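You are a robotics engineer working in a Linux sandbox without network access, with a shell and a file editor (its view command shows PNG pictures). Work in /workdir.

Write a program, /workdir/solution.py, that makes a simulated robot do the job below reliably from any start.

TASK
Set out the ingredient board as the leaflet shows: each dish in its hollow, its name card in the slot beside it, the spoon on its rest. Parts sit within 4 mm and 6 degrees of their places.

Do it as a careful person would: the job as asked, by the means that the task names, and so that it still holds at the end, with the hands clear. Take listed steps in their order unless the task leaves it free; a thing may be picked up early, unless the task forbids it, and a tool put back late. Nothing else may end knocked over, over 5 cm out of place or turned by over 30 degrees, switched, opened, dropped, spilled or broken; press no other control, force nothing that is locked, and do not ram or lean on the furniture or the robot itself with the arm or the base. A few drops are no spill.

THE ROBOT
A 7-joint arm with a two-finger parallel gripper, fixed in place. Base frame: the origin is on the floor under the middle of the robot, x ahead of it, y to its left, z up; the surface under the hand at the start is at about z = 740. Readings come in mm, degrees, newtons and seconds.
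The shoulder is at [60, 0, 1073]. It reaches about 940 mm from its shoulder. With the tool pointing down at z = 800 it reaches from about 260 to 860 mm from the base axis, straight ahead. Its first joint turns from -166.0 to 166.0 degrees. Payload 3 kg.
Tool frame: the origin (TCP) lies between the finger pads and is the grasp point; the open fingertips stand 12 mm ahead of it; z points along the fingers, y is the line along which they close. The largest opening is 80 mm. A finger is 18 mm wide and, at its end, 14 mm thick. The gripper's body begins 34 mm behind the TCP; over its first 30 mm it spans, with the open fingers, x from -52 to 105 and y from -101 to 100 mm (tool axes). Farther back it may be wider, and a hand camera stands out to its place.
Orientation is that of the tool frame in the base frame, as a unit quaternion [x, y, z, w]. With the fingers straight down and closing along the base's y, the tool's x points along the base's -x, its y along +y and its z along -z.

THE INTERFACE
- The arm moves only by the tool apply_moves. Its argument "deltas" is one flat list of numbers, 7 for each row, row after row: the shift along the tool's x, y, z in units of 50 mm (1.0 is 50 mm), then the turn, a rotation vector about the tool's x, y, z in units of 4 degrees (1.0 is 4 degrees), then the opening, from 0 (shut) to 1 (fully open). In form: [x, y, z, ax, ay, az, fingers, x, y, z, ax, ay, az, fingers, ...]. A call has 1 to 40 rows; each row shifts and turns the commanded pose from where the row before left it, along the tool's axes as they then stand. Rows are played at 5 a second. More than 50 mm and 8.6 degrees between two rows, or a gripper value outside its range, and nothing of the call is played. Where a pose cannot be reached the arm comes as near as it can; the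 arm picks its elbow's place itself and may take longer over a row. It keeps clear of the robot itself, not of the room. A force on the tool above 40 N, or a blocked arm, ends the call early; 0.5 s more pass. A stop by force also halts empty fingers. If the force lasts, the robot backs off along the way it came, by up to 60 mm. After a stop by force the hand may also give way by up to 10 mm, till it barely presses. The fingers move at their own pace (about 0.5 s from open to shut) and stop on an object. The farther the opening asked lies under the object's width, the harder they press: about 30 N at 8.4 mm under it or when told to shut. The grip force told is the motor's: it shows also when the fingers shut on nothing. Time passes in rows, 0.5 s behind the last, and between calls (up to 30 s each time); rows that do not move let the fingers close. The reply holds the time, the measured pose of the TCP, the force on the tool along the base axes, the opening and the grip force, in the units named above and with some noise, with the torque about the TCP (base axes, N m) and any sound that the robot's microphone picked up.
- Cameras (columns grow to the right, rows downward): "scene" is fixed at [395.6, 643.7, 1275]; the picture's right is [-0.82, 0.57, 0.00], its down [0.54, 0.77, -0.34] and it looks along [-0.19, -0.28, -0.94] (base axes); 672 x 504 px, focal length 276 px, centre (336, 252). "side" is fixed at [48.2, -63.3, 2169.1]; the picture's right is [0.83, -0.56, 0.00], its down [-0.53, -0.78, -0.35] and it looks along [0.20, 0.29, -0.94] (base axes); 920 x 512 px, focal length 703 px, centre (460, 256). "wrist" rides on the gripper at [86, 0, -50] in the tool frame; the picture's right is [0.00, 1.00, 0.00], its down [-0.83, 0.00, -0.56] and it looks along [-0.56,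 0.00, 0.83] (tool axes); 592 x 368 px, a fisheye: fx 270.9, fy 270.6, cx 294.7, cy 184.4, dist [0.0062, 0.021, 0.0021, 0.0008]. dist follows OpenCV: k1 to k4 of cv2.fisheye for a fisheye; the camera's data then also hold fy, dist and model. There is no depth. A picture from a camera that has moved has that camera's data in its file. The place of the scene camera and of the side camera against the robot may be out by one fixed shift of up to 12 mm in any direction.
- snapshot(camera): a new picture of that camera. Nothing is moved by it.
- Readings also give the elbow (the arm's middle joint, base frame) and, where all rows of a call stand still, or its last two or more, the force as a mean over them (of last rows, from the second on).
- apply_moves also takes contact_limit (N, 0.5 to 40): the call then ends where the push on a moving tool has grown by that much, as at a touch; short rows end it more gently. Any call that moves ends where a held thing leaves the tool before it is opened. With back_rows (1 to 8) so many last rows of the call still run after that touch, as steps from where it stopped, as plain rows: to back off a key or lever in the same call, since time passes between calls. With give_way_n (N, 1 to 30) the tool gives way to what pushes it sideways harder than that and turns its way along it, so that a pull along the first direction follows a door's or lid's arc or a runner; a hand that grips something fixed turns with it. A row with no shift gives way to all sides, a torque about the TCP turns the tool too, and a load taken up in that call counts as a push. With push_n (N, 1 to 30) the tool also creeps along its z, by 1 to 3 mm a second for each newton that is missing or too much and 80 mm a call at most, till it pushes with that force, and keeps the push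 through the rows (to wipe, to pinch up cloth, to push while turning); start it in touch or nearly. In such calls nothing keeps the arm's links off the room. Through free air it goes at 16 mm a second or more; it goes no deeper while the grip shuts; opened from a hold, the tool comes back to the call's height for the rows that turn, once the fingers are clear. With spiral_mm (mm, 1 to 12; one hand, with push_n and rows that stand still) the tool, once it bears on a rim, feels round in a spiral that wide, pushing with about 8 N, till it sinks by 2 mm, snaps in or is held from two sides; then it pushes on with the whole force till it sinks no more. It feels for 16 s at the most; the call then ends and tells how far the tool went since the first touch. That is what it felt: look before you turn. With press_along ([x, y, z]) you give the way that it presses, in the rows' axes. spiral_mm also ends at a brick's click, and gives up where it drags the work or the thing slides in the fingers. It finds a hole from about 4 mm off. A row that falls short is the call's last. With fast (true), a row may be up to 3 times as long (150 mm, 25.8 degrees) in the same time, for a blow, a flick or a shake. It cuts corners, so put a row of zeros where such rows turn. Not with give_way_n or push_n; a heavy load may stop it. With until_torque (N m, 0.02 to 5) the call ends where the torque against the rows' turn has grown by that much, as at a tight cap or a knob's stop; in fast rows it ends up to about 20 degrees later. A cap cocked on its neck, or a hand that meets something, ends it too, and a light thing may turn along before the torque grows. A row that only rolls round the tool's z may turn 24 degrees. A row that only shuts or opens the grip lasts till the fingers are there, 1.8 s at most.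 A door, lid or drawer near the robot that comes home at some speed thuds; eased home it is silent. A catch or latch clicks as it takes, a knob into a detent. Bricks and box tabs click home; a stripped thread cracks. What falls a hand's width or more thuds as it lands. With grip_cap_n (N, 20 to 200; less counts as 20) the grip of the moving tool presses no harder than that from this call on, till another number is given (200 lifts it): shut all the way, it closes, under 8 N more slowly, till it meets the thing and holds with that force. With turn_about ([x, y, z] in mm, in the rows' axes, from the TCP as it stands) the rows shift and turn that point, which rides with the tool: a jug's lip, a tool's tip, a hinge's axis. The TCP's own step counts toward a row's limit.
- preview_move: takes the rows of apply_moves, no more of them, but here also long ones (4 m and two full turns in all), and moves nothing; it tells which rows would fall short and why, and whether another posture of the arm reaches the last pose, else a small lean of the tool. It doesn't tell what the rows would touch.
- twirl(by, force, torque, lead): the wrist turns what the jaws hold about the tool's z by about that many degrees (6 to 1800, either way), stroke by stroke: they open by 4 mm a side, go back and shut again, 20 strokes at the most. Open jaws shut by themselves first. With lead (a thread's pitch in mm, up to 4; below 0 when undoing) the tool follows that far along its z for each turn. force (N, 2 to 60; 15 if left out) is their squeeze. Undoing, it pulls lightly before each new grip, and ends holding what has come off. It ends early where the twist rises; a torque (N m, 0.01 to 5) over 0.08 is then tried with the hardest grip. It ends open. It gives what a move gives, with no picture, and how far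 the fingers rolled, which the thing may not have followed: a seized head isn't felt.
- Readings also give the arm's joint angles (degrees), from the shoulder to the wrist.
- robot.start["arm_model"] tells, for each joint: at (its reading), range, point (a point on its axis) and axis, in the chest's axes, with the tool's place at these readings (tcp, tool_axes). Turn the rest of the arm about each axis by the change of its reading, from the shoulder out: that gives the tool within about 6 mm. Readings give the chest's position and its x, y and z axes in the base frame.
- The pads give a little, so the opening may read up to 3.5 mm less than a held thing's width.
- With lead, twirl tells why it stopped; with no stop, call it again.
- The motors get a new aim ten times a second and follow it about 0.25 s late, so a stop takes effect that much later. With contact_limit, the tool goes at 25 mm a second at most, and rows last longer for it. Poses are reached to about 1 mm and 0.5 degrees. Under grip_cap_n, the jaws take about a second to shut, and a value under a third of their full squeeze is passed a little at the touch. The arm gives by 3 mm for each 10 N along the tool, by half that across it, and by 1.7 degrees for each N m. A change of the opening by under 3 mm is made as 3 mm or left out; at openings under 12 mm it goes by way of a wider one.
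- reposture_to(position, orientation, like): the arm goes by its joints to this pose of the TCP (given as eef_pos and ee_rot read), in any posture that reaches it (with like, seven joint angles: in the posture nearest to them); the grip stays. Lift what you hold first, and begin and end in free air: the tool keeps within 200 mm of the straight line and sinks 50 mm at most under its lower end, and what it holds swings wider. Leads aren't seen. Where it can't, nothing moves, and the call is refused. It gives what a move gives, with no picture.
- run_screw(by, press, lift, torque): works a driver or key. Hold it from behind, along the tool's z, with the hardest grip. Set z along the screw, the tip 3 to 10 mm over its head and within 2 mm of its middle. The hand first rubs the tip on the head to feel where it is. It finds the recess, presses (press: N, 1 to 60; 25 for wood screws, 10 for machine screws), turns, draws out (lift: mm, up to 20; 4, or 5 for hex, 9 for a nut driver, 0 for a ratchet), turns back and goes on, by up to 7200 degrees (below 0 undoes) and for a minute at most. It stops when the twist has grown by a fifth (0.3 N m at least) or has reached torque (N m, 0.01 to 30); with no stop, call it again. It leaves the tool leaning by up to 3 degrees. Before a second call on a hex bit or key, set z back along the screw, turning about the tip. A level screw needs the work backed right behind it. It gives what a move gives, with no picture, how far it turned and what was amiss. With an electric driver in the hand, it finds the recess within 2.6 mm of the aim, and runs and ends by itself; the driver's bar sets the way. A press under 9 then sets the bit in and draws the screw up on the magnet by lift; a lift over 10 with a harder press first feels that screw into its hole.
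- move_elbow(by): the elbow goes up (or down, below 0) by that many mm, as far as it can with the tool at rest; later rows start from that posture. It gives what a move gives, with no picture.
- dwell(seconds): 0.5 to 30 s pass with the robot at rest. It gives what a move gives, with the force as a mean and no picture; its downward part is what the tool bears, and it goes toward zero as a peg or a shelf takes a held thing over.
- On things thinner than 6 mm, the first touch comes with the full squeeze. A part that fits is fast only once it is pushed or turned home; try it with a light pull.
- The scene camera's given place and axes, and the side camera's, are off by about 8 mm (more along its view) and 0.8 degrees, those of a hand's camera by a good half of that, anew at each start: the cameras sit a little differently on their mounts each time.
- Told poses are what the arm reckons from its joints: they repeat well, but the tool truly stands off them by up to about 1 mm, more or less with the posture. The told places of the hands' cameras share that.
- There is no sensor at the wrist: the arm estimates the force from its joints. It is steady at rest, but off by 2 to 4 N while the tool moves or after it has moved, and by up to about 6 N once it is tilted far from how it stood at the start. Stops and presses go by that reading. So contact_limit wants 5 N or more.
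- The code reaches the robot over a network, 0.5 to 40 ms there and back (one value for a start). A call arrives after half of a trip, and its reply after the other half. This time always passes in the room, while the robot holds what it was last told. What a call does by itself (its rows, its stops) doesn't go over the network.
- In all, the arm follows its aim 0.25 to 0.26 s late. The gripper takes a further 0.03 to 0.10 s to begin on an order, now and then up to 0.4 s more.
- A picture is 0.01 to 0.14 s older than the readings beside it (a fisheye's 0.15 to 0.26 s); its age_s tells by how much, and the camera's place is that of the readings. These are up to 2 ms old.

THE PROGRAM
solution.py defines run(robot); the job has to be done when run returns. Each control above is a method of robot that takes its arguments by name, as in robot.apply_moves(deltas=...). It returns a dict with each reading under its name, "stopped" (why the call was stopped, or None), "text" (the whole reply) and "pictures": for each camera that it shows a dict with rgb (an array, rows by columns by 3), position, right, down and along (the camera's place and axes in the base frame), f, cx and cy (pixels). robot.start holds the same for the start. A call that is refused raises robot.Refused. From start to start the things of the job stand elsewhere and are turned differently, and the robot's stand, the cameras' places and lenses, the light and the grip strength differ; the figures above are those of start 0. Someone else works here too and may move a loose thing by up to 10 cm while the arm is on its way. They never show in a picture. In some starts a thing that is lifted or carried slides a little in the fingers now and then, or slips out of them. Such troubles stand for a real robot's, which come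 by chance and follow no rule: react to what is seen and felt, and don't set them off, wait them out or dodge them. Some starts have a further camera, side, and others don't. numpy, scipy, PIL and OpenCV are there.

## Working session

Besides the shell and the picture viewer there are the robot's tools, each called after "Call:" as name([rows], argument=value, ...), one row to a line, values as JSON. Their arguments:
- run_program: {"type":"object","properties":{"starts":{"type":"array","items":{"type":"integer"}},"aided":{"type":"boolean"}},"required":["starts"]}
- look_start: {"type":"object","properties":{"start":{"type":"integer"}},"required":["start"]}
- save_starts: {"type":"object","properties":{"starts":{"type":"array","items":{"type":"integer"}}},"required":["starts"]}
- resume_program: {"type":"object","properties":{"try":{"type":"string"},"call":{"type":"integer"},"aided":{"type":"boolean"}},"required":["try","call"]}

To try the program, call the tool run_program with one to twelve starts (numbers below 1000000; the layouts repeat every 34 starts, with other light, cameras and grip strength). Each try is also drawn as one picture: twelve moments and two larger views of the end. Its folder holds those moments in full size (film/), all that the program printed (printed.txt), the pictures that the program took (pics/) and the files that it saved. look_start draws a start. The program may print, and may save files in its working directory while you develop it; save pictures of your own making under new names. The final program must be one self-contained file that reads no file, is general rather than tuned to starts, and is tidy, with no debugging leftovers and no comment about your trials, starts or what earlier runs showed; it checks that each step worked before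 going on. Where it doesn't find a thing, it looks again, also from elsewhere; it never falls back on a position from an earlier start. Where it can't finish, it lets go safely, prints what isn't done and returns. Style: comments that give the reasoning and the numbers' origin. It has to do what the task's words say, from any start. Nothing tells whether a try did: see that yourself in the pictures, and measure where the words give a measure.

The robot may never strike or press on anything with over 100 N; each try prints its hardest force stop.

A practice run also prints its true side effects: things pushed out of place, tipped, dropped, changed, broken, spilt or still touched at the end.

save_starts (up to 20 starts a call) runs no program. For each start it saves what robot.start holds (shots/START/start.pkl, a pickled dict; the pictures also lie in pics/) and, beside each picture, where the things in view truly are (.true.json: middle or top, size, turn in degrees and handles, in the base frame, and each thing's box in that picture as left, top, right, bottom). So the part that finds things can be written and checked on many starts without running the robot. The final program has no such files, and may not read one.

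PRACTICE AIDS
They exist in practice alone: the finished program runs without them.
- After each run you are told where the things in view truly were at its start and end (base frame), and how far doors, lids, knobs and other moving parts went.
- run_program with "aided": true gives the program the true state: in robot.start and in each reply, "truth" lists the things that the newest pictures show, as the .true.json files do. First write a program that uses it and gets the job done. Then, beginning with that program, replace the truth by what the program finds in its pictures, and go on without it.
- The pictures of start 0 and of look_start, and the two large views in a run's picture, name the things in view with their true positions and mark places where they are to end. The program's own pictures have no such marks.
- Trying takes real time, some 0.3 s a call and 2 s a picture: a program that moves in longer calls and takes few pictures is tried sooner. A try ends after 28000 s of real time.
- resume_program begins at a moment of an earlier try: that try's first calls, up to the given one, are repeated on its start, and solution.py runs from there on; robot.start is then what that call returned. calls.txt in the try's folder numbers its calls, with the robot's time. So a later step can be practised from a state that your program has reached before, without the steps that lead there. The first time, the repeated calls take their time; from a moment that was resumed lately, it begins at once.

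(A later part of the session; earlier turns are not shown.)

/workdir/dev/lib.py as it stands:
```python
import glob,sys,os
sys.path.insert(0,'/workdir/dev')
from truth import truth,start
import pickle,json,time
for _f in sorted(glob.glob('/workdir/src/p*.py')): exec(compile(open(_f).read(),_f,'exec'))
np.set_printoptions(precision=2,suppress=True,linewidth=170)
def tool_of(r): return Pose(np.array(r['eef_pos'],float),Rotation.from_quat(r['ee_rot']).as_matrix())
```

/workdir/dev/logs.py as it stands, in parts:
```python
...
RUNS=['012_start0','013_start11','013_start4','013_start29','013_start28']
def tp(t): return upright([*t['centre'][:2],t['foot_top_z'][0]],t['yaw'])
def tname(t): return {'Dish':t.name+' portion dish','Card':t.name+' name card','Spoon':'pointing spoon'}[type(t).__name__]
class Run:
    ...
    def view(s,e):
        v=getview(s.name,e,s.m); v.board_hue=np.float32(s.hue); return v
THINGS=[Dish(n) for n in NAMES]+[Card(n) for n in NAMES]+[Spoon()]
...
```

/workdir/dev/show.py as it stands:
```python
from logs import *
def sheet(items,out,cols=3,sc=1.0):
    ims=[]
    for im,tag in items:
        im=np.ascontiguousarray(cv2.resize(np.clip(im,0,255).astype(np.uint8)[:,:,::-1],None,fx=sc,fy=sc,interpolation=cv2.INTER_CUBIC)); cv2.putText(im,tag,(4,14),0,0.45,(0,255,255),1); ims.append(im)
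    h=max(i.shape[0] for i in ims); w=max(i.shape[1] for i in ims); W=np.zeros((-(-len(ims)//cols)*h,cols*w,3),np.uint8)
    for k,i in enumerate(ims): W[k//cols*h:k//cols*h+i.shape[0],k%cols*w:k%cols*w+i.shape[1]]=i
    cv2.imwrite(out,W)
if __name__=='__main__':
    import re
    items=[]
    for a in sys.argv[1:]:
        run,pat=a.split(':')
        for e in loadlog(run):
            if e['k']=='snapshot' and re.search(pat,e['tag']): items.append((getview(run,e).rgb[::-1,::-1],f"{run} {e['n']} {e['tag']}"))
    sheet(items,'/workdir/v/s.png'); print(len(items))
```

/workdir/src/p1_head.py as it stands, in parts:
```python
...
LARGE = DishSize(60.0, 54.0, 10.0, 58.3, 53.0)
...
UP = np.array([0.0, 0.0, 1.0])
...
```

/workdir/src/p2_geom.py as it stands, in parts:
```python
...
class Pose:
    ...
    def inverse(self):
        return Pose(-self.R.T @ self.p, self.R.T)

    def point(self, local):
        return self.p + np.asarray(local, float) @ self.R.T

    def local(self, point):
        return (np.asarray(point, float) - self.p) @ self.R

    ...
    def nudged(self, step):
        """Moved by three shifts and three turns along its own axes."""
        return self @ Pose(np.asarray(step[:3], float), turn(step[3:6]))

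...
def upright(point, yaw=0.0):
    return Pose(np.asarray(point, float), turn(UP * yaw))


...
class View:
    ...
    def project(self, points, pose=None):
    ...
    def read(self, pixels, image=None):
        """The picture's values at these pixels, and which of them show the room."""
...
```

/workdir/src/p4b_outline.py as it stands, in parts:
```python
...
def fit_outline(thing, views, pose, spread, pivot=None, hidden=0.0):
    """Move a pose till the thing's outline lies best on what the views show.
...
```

View /workdir/v/s.png

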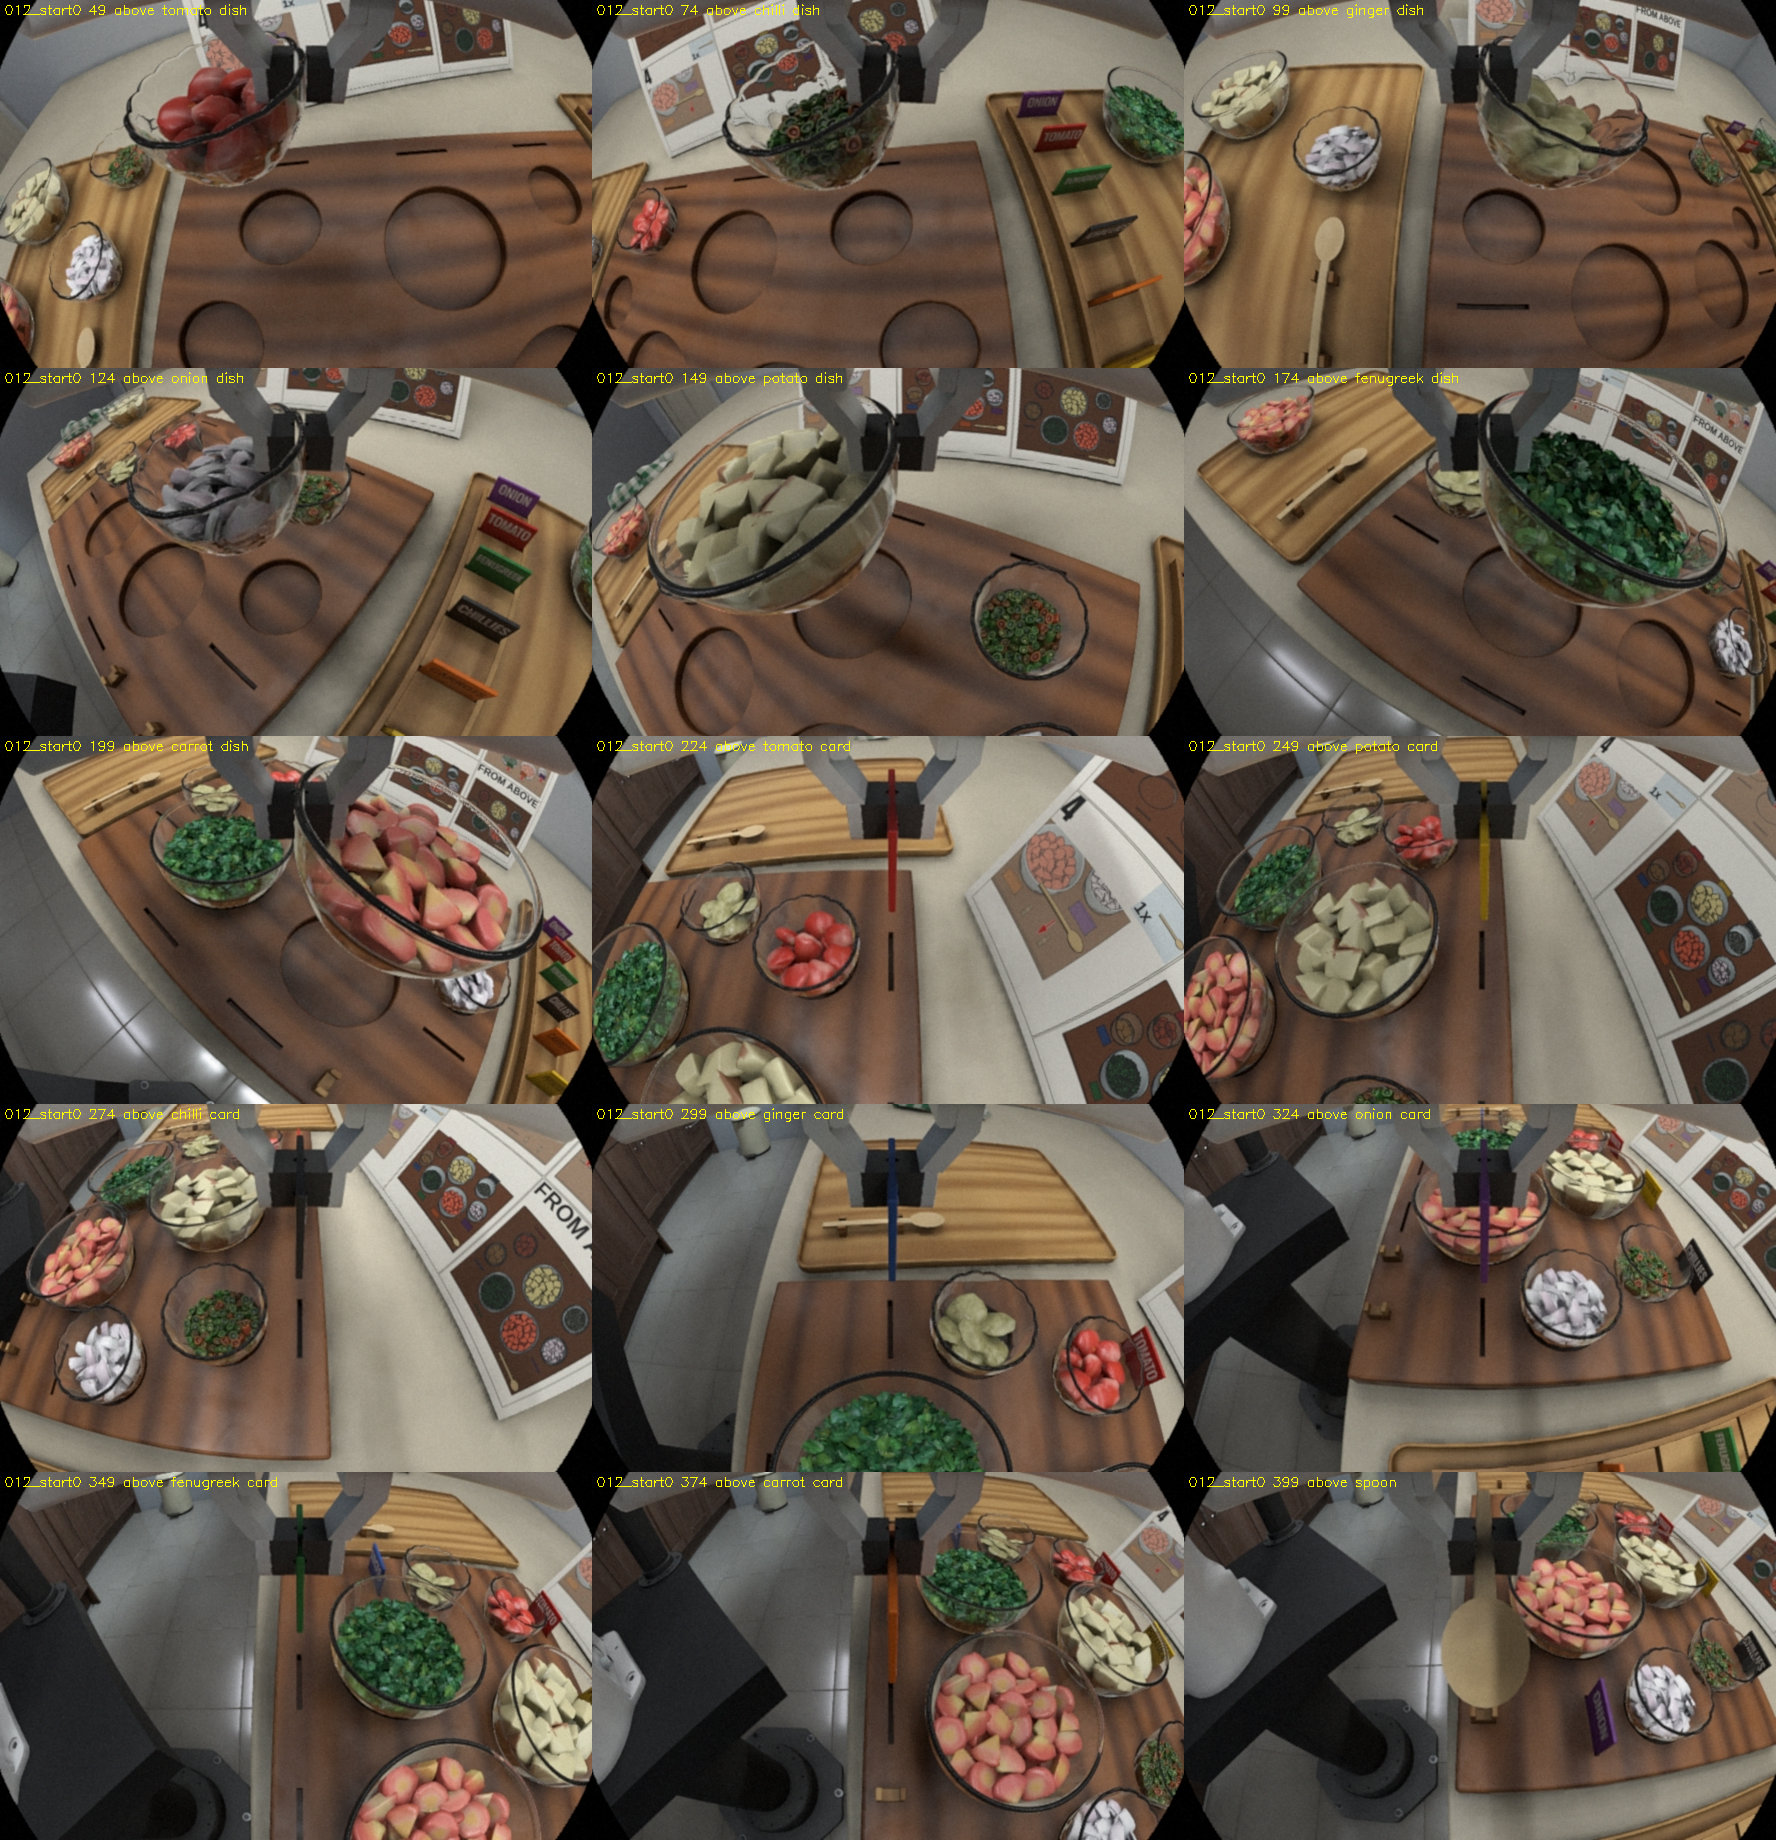

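```bash
cd /workdir/dev; cat > t19.py <<'E'
from logs import *
import collections
S=collections.defaultdict(list)
for run in RUNS:
    R=Run(run)
    for t in THINGS[:7]+THINGS[14:]:
        G=[e for e in R.snaps if e['tag']=='near '+t.label]
        if not G: continue
        P=tp(G[-1]['T'][tname(t)])
        g=[e for e in R.snaps if e['tag']=='grip '+t.label][-1]
        hold=P.inverse()@tool_of(g)
        for mode in ('lifted','above','low'):
            E=[e for e in R.snaps if e['tag']==mode+' '+t.label]
            if not E: continue
            e=E[-1]; q=e['T'][tname(t)]; v=R.view(e); guess=v.tool@hold.inverse()
            isd=isinstance(t,Dish)
            s=fit_outline(t,[v],guess,(2,1,5,3,4,2) if isd else (2,0.5,3,0,3,1),v.tool)
            mid=UP*(t.size.height/2 if isd else 2.5)
            d=v.tool.R.T@(s.pose.point(mid)-q['centre']); d0=v.tool.R.T@(guess.point(mid)-q['centre'])
            k=('L' if t.size is LARGE else 'S') if isd else 'spoon'
            S[k].append([*d,s.pose.tilt-q['tilt'],s.support,s.share]); S[k+'0'].append([*d0,guess.tilt-q['tilt'],0,0])
            if np.abs(d).max()>2 or np.abs(d0).max()>4 or not isd: print(run,e['n'],e['tag'],d,d0,round(s.pose.tilt,1),q['tilt'],round(s.support,2),round(s.share,2))
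for k,a in S.items(): a=np.array(a); print(k,len(a),'mean',a.mean(0),'sd',a.std(0)[:4],'min',a.min(0)[4:])
print(q)
E
python t19.py
```

```text
012_start0 149 above potato dish [-0.87  3.32  2.26] [-1.29  1.09 -0.63] 0.9 0 0.6 0.69
012_start0 152 low potato dish [1.78 1.53 2.62] [-0.88  0.73 -0.59] 3.6 0 0.47 0.69
012_start0 74 above chilli dish [-1.35 -0.88 -2.49] [ 0.16  0.86 -0.52] 4.5 3 0.58 0.54
012_start0 121 lifted onion dish [-2.49  0.45 -0.59] [0.63 0.67 0.32] 2.6 1 0.55 0.56
012_start0 124 above onion dish [-2.63  0.14 -0.65] [0.47 0.33 0.58] 2.9 1 0.52 0.56
012_start0 127 low onion dish [-4.11  2.45 -2.4 ] [0.51 1.28 0.71] 6.2 1 0.66 0.56
012_start0 171 lifted fenugreek dish [ 1.39 -1.43  3.36] [ 0.03 -0.4   0.01] 3.8 0 0.47 0.67
012_start0 199 above carrot dish [1.43 0.16 2.04] [-1.59  0.24 -0.51] 2.6 1 0.49 0.68
012_start0 396 lifted spoon [-0.45  0.16 -1.66] [-0.    0.14  0.9 ] 1.2 0 0.74 0.51
012_start0 399 above spoon [-0.18 -0.61 -1.  ] [ 0.49 -0.69  1.4 ] 0.7 0 0.84 0.51
012_start0 402 low spoon [-0.31 -0.13 -1.5 ] [ 0.36 -0.4   1.1 ] 0.8 0 0.88 0.51
013_start11 71 lifted tomato dish [-3.95 -0.15 -3.19] [-0.93 -0.49  1.46] 8.4 1 0.63 0.54
013_start11 74 above tomato dish [-3.39 -0.4  -1.86] [-1.18 -0.51  0.9 ] 5.2 1 0.65 0.54
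013_start11 99 above onion dish [-3.24  0.66 -1.55] [0.93 1.1  0.37] 5.1 0 0.6 0.57
013_start11 196 lifted fenugreek dish [ 1.14 -0.17  2.53] [-0.59 -0.68 -0.11] 1.8 0 0.51 0.62
013_start11 177 low carrot dish [ 3.16 -0.13  2.65] [-0.95 -0.29 -0.52] 4.8 0 0.46 0.69
013_start11 389 lifted spoon [ 0.15  0.51 -0.74] [0.03 0.77 1.22] 1.6 0 0.84 0.27
013_start11 392 above spoon [-0.38 -0.18 -0.23] [0.42 0.38 0.69] 0.4 0 0.86 0.3
013_start11 395 low spoon [-0.73  0.45 -0.97] [0.12 0.71 1.04] 0.3 0 0.93 0.27
013_start4 109 low tomato dish [-1.59 -1.17 -2.23] [0.76 0.41 1.07] 6.1 1 0.6 0.56
013_start4 199 above potato dish [-2.06 -0.63 -4.86] [ 3.    0.56 -7.63] 4.3 2 0.45 0.68
013_start4 202 low potato dish [-3.28  1.31 -7.78] [ 2.86  2.01 -8.65] 7.2 2 0.46 0.68
013_start4 134 low chilli dish [-1.17  0.01 -3.55] [ 0.07 -0.32 -0.26] 6.8 3 0.45 0.57
013_start4 46 lifted ginger dish [-2.18  1.75  0.61] [0.42 2.12 0.06] 3.4 4 0.6 0.57
013_start4 52 low ginger dish [-2.06  0.32  0.34] [ 0.35  2.09 -1.09] 4.7 4 0.58 0.57
013_start4 78 lifted onion dish [-2.18  0.81  1.69] [-0.87  0.17  0.48] 2.2 1 0.64 0.56
013_start4 84 low onion dish [-2.31  0.51  1.  ] [-0.51  0.16 -0.41] 3.7 1 0.62 0.56
013_start4 171 lifted carrot dish [0.32 0.78 2.51] [1.12 0.96 0.63] 1.7 0 0.59 0.67
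013_start4 177 low carrot dish [3.32 1.27 4.96] [1.72 0.29 0.45] 5.1 0 0.52 0.68
013_start4 396 lifted spoon [ 1.1   0.51 -1.88] [0.72 0.13 0.19] 1.1 0 0.9 0.53
013_start4 399 above spoon [ 0.36  0.73 -0.59] [0.67 0.5  0.88] 1.2 0 0.92 0.53
013_start4 402 low spoon [ 0.08  0.88 -1.  ] [0.6  0.57 0.68] 0.8 0 0.94 0.53
013_start29 81 above tomato dish [-3.12  1.17 -2.47] [-0.64  0.22  0.78] 4.9 1 0.47 0.54
013_start29 153 lifted potato dish [-1.75 -1.15 -2.41] [-1.51 -0.53  0.  ] 2.3 0 0.37 0.64
013_start29 159 low potato dish [-1.94 -0.29 -2.3 ] [-1.11 -0.24 -0.18] 2.8 0 0.44 0.64
013_start29 53 lifted chilli dish [0.56 0.3  2.24] [0.48 0.65 0.39] 3.0 3 0.51 0.57
013_start29 128 lifted ginger dish [1.98 0.07 2.9 ] [-0.11  1.18 -0.18] 5.7 4 0.57 0.57
013_start29 109 low onion dish [-2.25 -0.04 -0.98] [-0.77 -0.72  0.06] 4.2 0 0.53 0.57
013_start29 203 lifted fenugreek dish [-1.35  0.56 -5.3 ] [ 1.39  0.4  -0.22] 3.4 0 0.31 0.62
013_start29 209 low fenugreek dish [3.71 3.52 3.96] [1.32 1.33 0.5 ] 7.1 1 0.43 0.64
013_start29 403 lifted spoon [-0.24  0.21 -0.07] [-0.69 -0.28  0.78] 1.3 0 0.85 0.3
013_start29 406 above spoon [ 0.44  0.47 -0.23] [-0.24 -0.05  1.28] 2.2 0 0.91 0.29
013_start29 409 low spoon [-0.07  0.03 -0.62] [-0.69 -0.33  0.59] 2.7 0 0.95 0.3
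013_start28 71 lifted tomato dish [-3.03 -1.23  2.12] [-1.55 -0.85  0.22] 2.4 1 0.64 0.56
013_start28 74 above tomato dish [-3.42 -1.01 -0.27] [-1.61 -1.12 -0.54] 4.8 1 0.6 0.56
013_start28 77 low tomato dish [-2.12 -0.42  0.69] [-0.97 -0.6  -0.22] 3.0 1 0.57 0.56
013_start28 134 low ginger dish [-2.68  0.39  1.54] [-0.27  1.45  0.01] 4.1 4 0.57 0.58
013_start28 99 above onion dish [-3.01 -0.01 -0.32] [-0.3   0.71  0.19] 3.9 0 0.64 0.56
013_start28 102 low onion dish [-0.46 -0.4   2.43] [-0.1   0.06  0.4 ] 1.9 0 0.59 0.57
013_start28 203 lifted fenugreek dish [2.39 0.1  3.97] [ 0.14 -0.12 -0.12] 3.5 0 0.41 0.67
013_start28 393 lifted spoon [-0.32  1.07 -0.7 ] [-0.55  0.7   0.69] 0.2 1 0.91 0.5
013_start28 396 above spoon [ 0.03  0.95 -0.55] [-0.36  0.7   0.8 ] 0.8 1 0.88 0.5
013_start28 399 low spoon [-0.3   0.59 -0.81] [-0.56  0.48  1.  ] 0.8 1 0.94 0.5
S 60 mean [-1.47 -0.08 -0.17  1.31  0.56  0.56] sd [1.11 0.71 1.39 1.82] min [0.42 0.54]
S0 60 mean [-0.04  0.4   0.11 -1.7   0.    0.  ] sd [0.64 0.9  0.45 1.36] min [0. 0.]
L 43 mean [0.42 0.05 0.53 1.86 0.48 0.66] sd [1.49 1.11 2.4  1.47] min [0.31 0.61]
L0 43 mean [ 0.28  0.05 -0.48 -0.03  0.    0.  ] sd [1.4  0.67 1.74 0.49] min [0. 0.]
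spoon 15 mean [-0.05  0.38 -0.84  0.87  0.89  0.42] sd [0.43 0.45 0.5  0.89] min [0.74 0.27]
spoon0 15 mean [0.02 0.22 0.88 0.02 0.   0.  ] sd [0.49 0.46 0.3  0.48] min [0. 0.]
{'name': 'pointing spoon', 'centre': [550.0, 220.0, 786.0], 'size': [125.0, 23.0, 6.0], 'yaw': -44.0, 'tilt': 1, 'foot_top_z': [783.0, 789.0]}
```

```bash
cd /workdir/dev; cat > t20.py <<'E'
from logs import *
from show import sheet
# strips: unrolled along near edge and top edge, truth centred
items=[]
for run in RUNS:
    R=Run(run)
    for t in THINGS[7:14]:
      for mode in sys.argv[1:]:
        E=[e for e in R.snaps if e['tag']==mode+' '+t.label]
        if not E: continue
        e=E[-1]; q=e['T'][tname(t)]; v=R.view(e); T=upright(np.array(q['centre'])-21*UP,q['yaw'])
        if T.local(v.pose.p)[0]<0: T=T@upright(np.zeros(3),180)
        c=v.tool.local(T.point([[23,0,0],[23,0,42],[-23,0,42]])); c[:,1]=0
        px=v.project(v.tool.point(c))
        cols=[]
        for p in px:
            g=np.stack(np.meshgrid(np.arange(-12,12.1,0.5),np.arange(-16,16.1,0.5)),-1)+p
            im=np.clip(v.read(g)[0]*1.6,0,255); im[32,:3]=(0,255,0); im[32,-3:]=(0,255,0); cols.append(im[::-1]); cols.append(np.full((2,49,3),255.))
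        items.append((np.vstack(cols[::-1]),run[-2:]+t.name[:3]))
sheet(items,'/workdir/v/s.png',18,2)
E
python t20.py above
```

```text
(no output)
```

View /workdir/v/s.png

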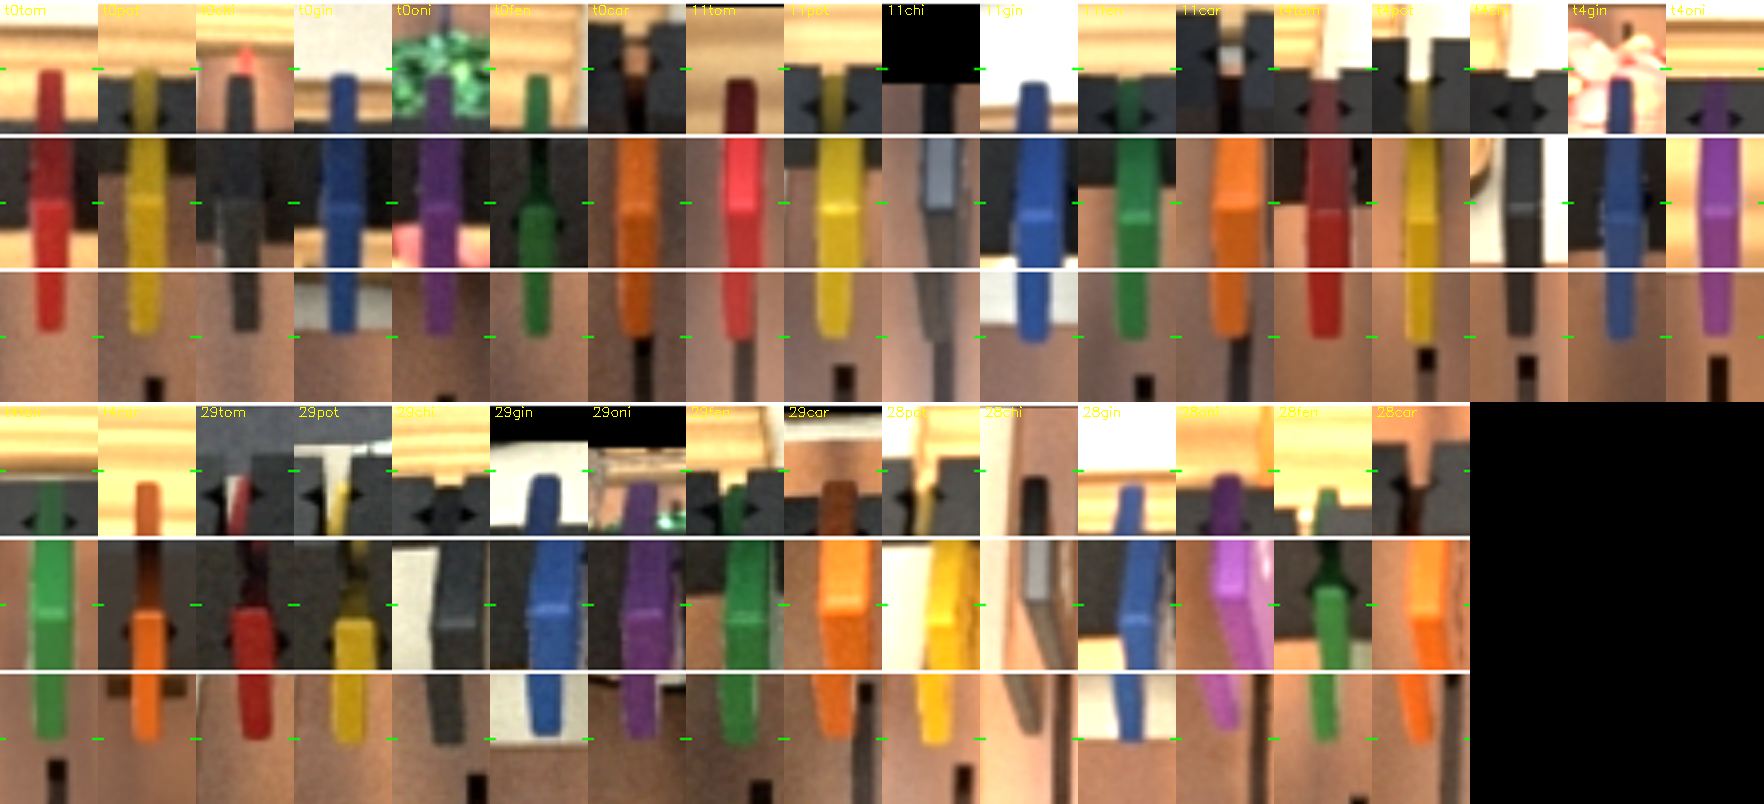

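```bash
cd /workdir/dev; cat > t21.py <<'E'
from logs import *
import collections
def card_in_hand(view,hold,top=41.0,half=22.8,dbg=False):
    card=view.tool@hold.inverse()
    near=np.sign(card.local(view.pose.p)[0])
    corners=view.tool.local(card.point([[near*half,0,0.2],[near*half,0,top],[-near*half,0,top]]))
    corners[:,1]=0
    camera=view.tool.local(view.pose.p)*[1,0,1]
    # arcs about the camera through each corner
    angles=np.radians(np.arange(-12,12.01,0.05))
    scores=[]
    image=np.sqrt(view.rgb)
    for k,c in enumerate(corners):
        ray=c-camera; a0=np.arctan2(-ray[0],ray[2]); r=np.linalg.norm(ray)
        arc=camera+r*np.stack([-np.sin(a0+angles),0*angles,np.cos(a0+angles)],-1)
        pts=arc[:,None]+np.array([[0,y,0] for y in (-0.6,-0.3,0,0.3,0.6)])
        px=view.project(view.tool.point(pts))
        prof=view.read(px,image)[0].mean(1)
        inpic=(px[:,2,1]<view.rgb.shape[0]-4)
        step=np.linalg.norm(ndimage.gaussian_filter1d(prof,4,axis=0,order=1),axis=1)*10
        if k==1:
            ridge=-ndimage.gaussian_filter1d(prof.mean(1),4.5,order=2)*120
            s=np.tanh(np.hypot(np.maximum(ridge,0),step*0.7)/0.8)
        else: s=np.tanh(step/2.5)
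        scores.append((a0,s*inpic))
    x,z,t=np.meshgrid(np.arange(-6,6.01,0.2),np.arange(-3,14.01,0.2),np.arange(-8,8.01,0.5),indexing='ij')
    total=-0.04*(x/1.5)**2*0.5-0.25*(1-np.exp(-(z/1.0)**2/2))-0.003*z-0.2*(1-np.exp(-(t/1.0)**2/2))-0.01*np.abs(t)
    parts=[]
    for c,(a0,s) in zip(corners,scores):
        cs,sn=np.cos(np.radians(t)),np.sin(np.radians(t))
        cx,cz=c[0]*cs+c[2]*sn+x,-c[0]*sn+c[2]*cs+z
        p=np.interp(np.arctan2(camera[0]-cx,cz-camera[2])-a0,angles,s); parts.append(p); total=total+p
    b=np.unravel_index(total.argmax(),total.shape)
    move=[x[b],0,z[b],0,t[b],0]
    return view.tool.nudged(move)@hold.inverse(),move,[p[b] for p in parts]
if __name__=='__main__':
  S=[]; rng=np.random.default_rng(0)
  for run in RUNS:
    R=Run(run)
    for t in THINGS[7:14]:
        G=[e for e in R.snaps if e['tag']=='near '+t.label]
        if not G: continue
        P=tp(G[-1]['T'][tname(t)]).nudged([rng.normal(),0,0,0,0,0])
        g=[e for e in R.snaps if e['tag']=='grip '+t.label][-1]
        hold=P.inverse()@tool_of(g)
        for mode in ('lifted','above','low'):
            E=[e for e in R.snaps if e['tag']==mode+' '+t.label]
            if not E: continue
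            e=E[-1]; q=e['T'][tname(t)]; v=R.view(e); guess=v.tool@hold.inverse()
            pose,move,parts=card_in_hand(v,hold)
            sg=np.sign(pose.local(v.pose.p)[0])
            d=-pose.local(q['centre'])+21*UP; d[0]*=sg; d0=-guess.local(q['centre'])+21*UP; d0[0]*=sg
            S.append([d[0],d[2],move[4]])
            if max(abs(d[0]),abs(d[2]))>1.2 or np.abs(d0[2])>2 or min(parts)<0.4 or abs(move[4])>1: print(run,e['n'],e['tag'],d[[0,2]],d0[[0,2]],np.array(move)[[0,2,4]],q['tilt'],np.array(parts))
  S=np.array(S); print(len(S),S.mean(0),S.std(0),np.median(S,0))
E
python t21.py
```

```text
012_start0 252 low potato card [1.25 0.8 ] [ 0.45 -0.  ] [ 0.8 -0.8  0. ] 0 [0.94 0.99 0.89]
012_start0 277 low chilli card [0.84 0.9 ] [1.04 0.5 ] [-0.2 -0.4  0. ] 1 [0.37 0.96 0.8 ]
012_start0 377 low carrot card [4.83 1.19] [1.25 0.09] [ 1.6 -0.2  5. ] 0 [0.98 0.97 0.68]
013_start11 221 lifted chilli card [0.69 1.11] [-0.77  0.6 ] [1.4 0.2 0.5] 0 [0.63 1.   0.  ]
013_start11 224 above chilli card [0.69 0.98] [-1.02  0.1 ] [1.8 0.  0.5] 0 [0.48 0.99 0.  ]
013_start11 227 low chilli card [0.84 0.98] [-1.04 -0.  ] [2.  0.  0.5] 0 [0.95 0.99 0.  ]
013_start11 296 lifted onion card [0.14 2.4 ] [-0.46  0.5 ] [ 0.2 -1.4  3. ] 5 [0.78 0.97 0.71]
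013_start4 374 above potato card [1.62 0.2 ] [-1.18  6.  ] [2.8 5.8 0. ] 0 [0.97 0.99 0.99]
013_start4 377 low potato card [4.22 3.64] [-1.55  5.4 ] [ 6.   1.8 -0.5] 0 [0.88 0.99 0.91]
013_start4 346 lifted chilli card [1.87 2.51] [-1.32 -0.1 ] [ 3.2 -2.6  0. ] 0 [0.91 0.98 0.98]
013_start4 352 low chilli card [ 0.48 -0.19] [-1.32 -0.2 ] [1.8 0.  0. ] 0 [0.36 0.98 1.  ]
013_start4 302 low onion card [ 1.27 -0.38] [ 1.07 -0.38] [0.2 0.  0. ] 0 [0.84 0.97 1.  ]
013_start29 278 lifted tomato card [2.94 1.4 ] [1.09 0.01] [ 1.8 -1.6 -0.5] 1 [0.97 1.   0.93]
013_start29 253 lifted potato card [3.78 2.09] [-0.82 -0.06] [ 4.4 -2.8 -0.5] 0 [0.91 0.99 0.84]
013_start29 256 above potato card [-0.52 -1.25] [-0.6  -0.55] [0.  0.6 0.5] 0 [0.64 1.   0.81]
013_start29 234 low chilli card [0.52 0.37] [0.52 0.57] [0.  0.2 0. ] 0 [0.32 1.   0.96]
013_start29 334 low ginger card [ 0.28 -0.1 ] [ 1.48 -0.1 ] [-1.2  0.   0. ] 0 [0.39 0.98 0.99]
013_start29 378 lifted fenugreek card [1.27 0.47] [-0.73  0.3 ] [ 1.6 -0.2  1. ] 0 [0.76 0.84 1.  ]
013_start28 271 above potato card [ 0.55 -0.6 ] [-0.45  3.8 ] [1.  4.4 0. ] 0 [0.7  0.97 0.98]
013_start28 274 low potato card [ 0.72 -0.8 ] [0.12 3.8 ] [0.6 4.6 0. ] 0 [0.9  1.   0.88]
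013_start28 234 low chilli card [1.35 0.84] [-0.25  0.3 ] [ 0.8 -0.2  3.5] 0 [0.96 0.99 0.95]
013_start28 324 low ginger card [1.85 0.4 ] [1.7 0.2] [ 0.  -0.2  0.5] 0 [0.45 0.99 1.  ]
013_start28 371 above fenugreek card [1.74 1.06] [-1.36  2.74] [0.8 0.4 5.5] 4 [0.68 0.99 0.96]
013_start28 374 low fenugreek card [4.63 1.69] [-0.95  3.04] [ 3.2 -0.2  5.5] 4 [0.95 1.   0.79]
013_start28 343 lifted carrot card [0.92 3.24] [-0.44  0.56] [ 1.8 -2.4  0. ] 0 [0.82 0.99 0.86]
100 [0.65 0.38 0.39] [0.96 0.77 1.01] [0.5  0.27 0.  ]
```

```bash
cd /workdir/dev; cat > t22.py <<'E'
from logs import *
import collections
def card_in_hand(view,hold,reach=3.5,top=41.0,half=23.0):
    card=view.tool@hold.inverse()
    near=np.sign(card.local(view.pose.p)[0])
    shifts=np.arange(-reach-4,reach+4.01,0.1)
    clear=[]
    for height in (0.0,top):
        pts=np.array([[[near*half+s,y,height] for y in (-0.6,0,0.6)] for s in shifts])
        px=view.project(card.point(pts))
        prof=view.read(px,np.sqrt(view.rgb))[0].mean(1)
        step=np.linalg.norm(ndimage.gaussian_filter1d(prof,5,axis=0,order=1),axis=1)*10
        ridge=np.maximum(-ndimage.gaussian_filter1d(prof.mean(1),5.5,order=2)*180,0)
        clear.append(np.hypot(ridge,0.7*step) if height else step)
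    return shifts,near,clear
if __name__=='__main__':
  rng=np.random.default_rng(0)
  for run in RUNS:
    R=Run(run); S=[]
    for t in THINGS[7:14]:
        G=[e for e in R.snaps if e['tag']=='near '+t.label]
        if not G: continue
        P=tp(G[-1]['T'][tname(t)])
        g=[e for e in R.snaps if e['tag']=='grip '+t.label][-1]
        hold=P.inverse()@tool_of(g)
        for mode in ('lifted','above'):
            E=[e for e in R.snaps if e['tag']==mode+' '+t.label]
            if not E: continue
            e=E[-1]; q=e['T'][tname(t)]; v=R.view(e); guess=v.tool@hold.inverse()
            sh,near,cl=card_in_hand(v,hold)
            d0=guess.local(q['centre'])-21*UP; d0[0]*=near
            w=np.abs(sh)<3.5
            pk=[sh[w][c[w].argmax()]*near for c in cl]; val=[c[w].max() for c in cl]
            inner=cl[0][(sh*near<pk[0]-2.5)&(np.abs(sh)<6.5)].max()
            print(run[3:],e['n'],e['tag'].ljust(22),d0[[0,2]],np.array(pk),np.array(val),round(inner,2))
            if abs(d0[2])<1.5: S.append([pk[0]-d0[0],pk[1]-d0[0],pk[1]-pk[0],d0[2]])
    S=np.array(S); print('   ==',len(S),np.median(S,0),S.std(0))
E
python t22.py
```

```text
_start0 221 lifted tomato card     [-0.07 -0.2 ] [ 0.7 -1.6] [4.79 0.84] 1.24
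_start0 224 above tomato card      [-0.19 -0.3 ] [-0.7 -1. ] [2.95 2.15] 0.12
_start0 246 lifted potato card     [0.  0.1] [-0.6 -0.9] [1.89 0.66] 0.29
_start0 249 above potato card      [-0.49 -0.5 ] [-0.9 -1.2] [1.58 2.04] 0.17
_start0 271 lifted chilli card     [-0.57 -0.4 ] [ 1.3 -2.5] [6.32 1.06] 5.48
_start0 274 above chilli card      [0.01 0.3 ] [-0.9 -1.6] [3.53 1.16] 0.41
_start0 296 lifted ginger card     [0.71 0.  ] [ 0.8 -1.6] [4.89 1.12] 0.81
_start0 299 above ginger card      [0.39 0.3 ] [-0.3 -0.7] [2.7  2.07] 0.28
_start0 321 lifted onion card      [-0.  -0.5] [-0.7  1.5] [3.   2.78] 0.4
_start0 324 above onion card       [-0.68  0.5 ] [-1.2  0.7] [0.63 2.79] 0.19
_start0 346 lifted fenugreek card  [0.55 0.12] [ 3.5 -0.7] [3.62 1.96] 3.52
_start0 349 above fenugreek card   [0.39 0.57] [-0.2 -0.9] [2.25 2.19] 0.16
_start0 371 lifted carrot card     [0.63 0.08] [ 0.2 -1.3] [4.34 1.77] 0.2
_start0 374 above carrot card      [0.24 0.31] [ 0.3 -1. ] [3.61 2.74] 0.3
   == 14 [-0.47 -1.25 -0.7   0.09] [1.08 1.08 1.75 0.35]
_start11 271 lifted tomato card     [-0.49  0.6 ] [-0.4 -1.4] [1.39 3.64] 0.08
_start11 274 above tomato card      [-0.66 -0.1 ] [-0.2 -1.2] [1.57 2.84] 0.13
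_start11 246 lifted potato card     [-0.31 -0.  ] [ 3.5 -0.3] [2.6  2.64] 1.57
_start11 249 above potato card      [-0.25 -0.6 ] [ 3.4 -0.3] [4.56 3.6 ] 1.86
_start11 221 lifted chilli card     [-0.49 -0.6 ] [-0.2 -1.1] [0.56 4.36] 0.21
_start11 224 above chilli card      [-0.25 -0.1 ] [ 0.1 -0.8] [0.71 3.37] 0.25
_start11 314 lifted ginger card     [ 0.14 -0.1 ] [ 0.5 -1.2] [2.91 0.97] 0.13
_start11 317 above ginger card      [-0.19  0.6 ] [-0.1 -0.8] [2.5  2.84] 0.17
_start11 296 lifted onion card      [ 0.5 -0.5] [ 1.6 -0.9] [1.83 0.61] 0.11
_start11 364 lifted fenugreek card  [-0.01 -0.5 ] [ 0.3 -3. ] [1.95 1.14] 0.31
_start11 367 above fenugreek card   [-0.5   0.19] [-0.4 -0.9] [1.08 1.5 ] 0.13
_start11 339 lifted carrot card     [0.01 0.52] [ 0.6 -0.7] [3.69 1.88] 0.11
_start11 342 above carrot card      [0.32 0.11] [ 0.3 -0.6] [2.62 3.19] 0.12
   == 13 [ 0.35 -0.61 -1.   -0.1 ] [1.25 0.73 1.15 0.42]
_start4 321 lifted tomato card     [ 0.57 -0.  ] [1.3 0.1] [4.32 1.99] 0.22
_start4 324 above tomato card      [ 0.45 -0.23] [0.8 0.6] [3.11 2.61] 0.09
_start4 371 lifted potato card     [0.99 0.4 ] [0.6 0.6] [1.28 2.22] 0.21
_start4 374 above potato card      [ 0.45 -6.  ] [ 3.5 -3.4] [0.54 1.05] 0.18
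_start4 346 lifted chilli card     [0.77 0.1 ] [ 2.8 -0. ] [5.18 1.92] 1.93
_start4 349 above chilli card      [ 0.69 -0.16] [3.  0.2] [6.29 3.85] 2.88
_start4 271 lifted ginger card     [-0.92  0.6 ] [1.2 0.2] [4.07 0.82] 0.79
_start4 274 above ginger card      [-0.5  -0.21] [-0. -0.] [1.47 1.41] 0.09
_start4 296 lifted onion card      [ 0.58 -0.59] [ 3. -0.] [5.97 1.54] 2.65
_start4 299 above onion card       [ 0.42 -0.04] [2.7 0.1] [6.34 2.4 ] 1.79
_start4 221 lifted fenugreek card  [ 0.01 -0.09] [ 2.5 -0.2] [7.44 2.57] 2.74
_start4 224 above fenugreek card   [ 0.35 -0.2 ] [2.8 0.3] [5.38 3.14] 1.66
_start4 246 lifted carrot card     [0.14 0.4 ] [3.2 0.7] [5.93 4.26] 4.46
_start4 249 above carrot card      [0.27 0.05] [0.5 0.5] [1.34 5.11] 0.16
   == 13 [ 2.12 -0.21 -2.5  -0.04] [1.08 0.52 1.2  0.3 ]
_start29 278 lifted tomato card     [ 0.27 -0.01] [1.5 0.1] [4.37 2.17] 0.4
_start29 281 above tomato card      [-0.15 -0.56] [0.5 0.4] [2.35 2.89] 0.33
_start29 253 lifted potato card     [0.15 0.06] [1.3 0.5] [3.32 1.63] 0.46
_start29 256 above potato card      [-0.06  0.55] [-0.5 -0.6] [1.3  2.25] 0.26
_start29 228 lifted chilli card     [-0.1  -0.32] [-0.  -3.4] [3.28 0.92] 0.6
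_start29 231 above chilli card      [-0.46  0.33] [-0.1 -0.8] [1.77 1.  ] 0.64
_start29 328 lifted ginger card     [-0.14  0.3 ] [ 2.4 -0.6] [6.8  1.26] 5.61
_start29 331 above ginger card      [ 0.2 -0. ] [-0.3 -1.1] [4.7  3.53] 0.35
_start29 303 lifted onion card      [-0.44 -0.5 ] [ 2.9 -0. ] [6.95 1.59] 4.09
_start29 306 above onion card       [-0.08  0.19] [-0.2 -0.8] [1.19 2.3 ] 0.21
_start29 378 lifted fenugreek card  [-0.02 -0.3 ] [ 1.1 -0.1] [2.2  0.81] 0.24
_start29 381 above fenugreek card   [-0.56  0.  ] [-0. -0.] [1.04 1.69] 0.28
_start29 353 lifted carrot card     [-0.28 -0.1 ] [-0.1  1. ] [1.83 1.52] 0.44
_start29 356 above carrot card      [0.14 0.2 ] [-0.2 -0.9] [1.65 3.7 ] 0.33
   == 14 [ 0.46 -0.26 -0.75  0.  ] [1.08 1.06 1.22 0.31]
_start28 268 lifted potato card     [0.14 0.4 ] [3.5 0.7] [1.62 0.81] 1.54
_start28 271 above potato card      [-0.01 -3.8 ] [ 3.1 -3.4] [1.6  2.91] 0.42
_start28 228 lifted chilli card     [ 0.28 -0.4 ] [ 0.3 -0.7] [3.96 2.94] 0.4
_start28 231 above chilli card      [ 0.04 -0.5 ] [-0.3 -1.2] [3.39 3.19] 0.34
_start28 318 lifted ginger card     [ 0.04 -0.29] [-0.4 -0.4] [3.   1.93] 0.26
_start28 321 above ginger card      [-0.32  0.4 ] [-0.2  2.6] [2.13 2.34] 0.32
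_start28 293 lifted onion card      [-0.23  0.38] [ 0.2 -2.5] [2.76 2.08] 0.27
_start28 296 above onion card       [ 0.45 -0.34] [-0.5  0.4] [1.19 0.41] 0.59
_start28 368 lifted fenugreek card  [-0.35 -0.4 ] [ 2.6 -0. ] [7.28 3.89] 5.29
_start28 371 above fenugreek card   [ 1.2  -2.74] [3.5 1.2] [1.7  4.43] 0.31
_start28 343 lifted carrot card     [ 0.98 -0.56] [0.8 3.5] [2.3  3.14] 0.28
_start28 346 above carrot card      [0.23 0.34] [ 0.5 -0.2] [1.56 2.62] 0.32
   == 10 [ 0.07 -0.24 -0.8  -0.32] [1.37 1.53 1.96 0.4 ]
```

```bash
cd /workdir/dev; python t20.py grip; cp /workdir/v/s.png /workdir/v/s1.png; python show.py '012_start0:(near|grip) (tomato|chilli|carrot) card'; python - <<'E'
import cv2,numpy as np
a=cv2.imread('/workdir/v/s1.png'); b=cv2.imread('/workdir/v/s.png')
W=np.zeros((a.shape[0]+b.shape[0],max(a.shape[1],b.shape[1]),3),np.uint8); W[:a.shape[0],:a.shape[1]]=a; W[a.shape[0]:,:b.shape[1]]=b; cv2.imwrite('/workdir/v/s.png',W)
E
```

```text
6
```

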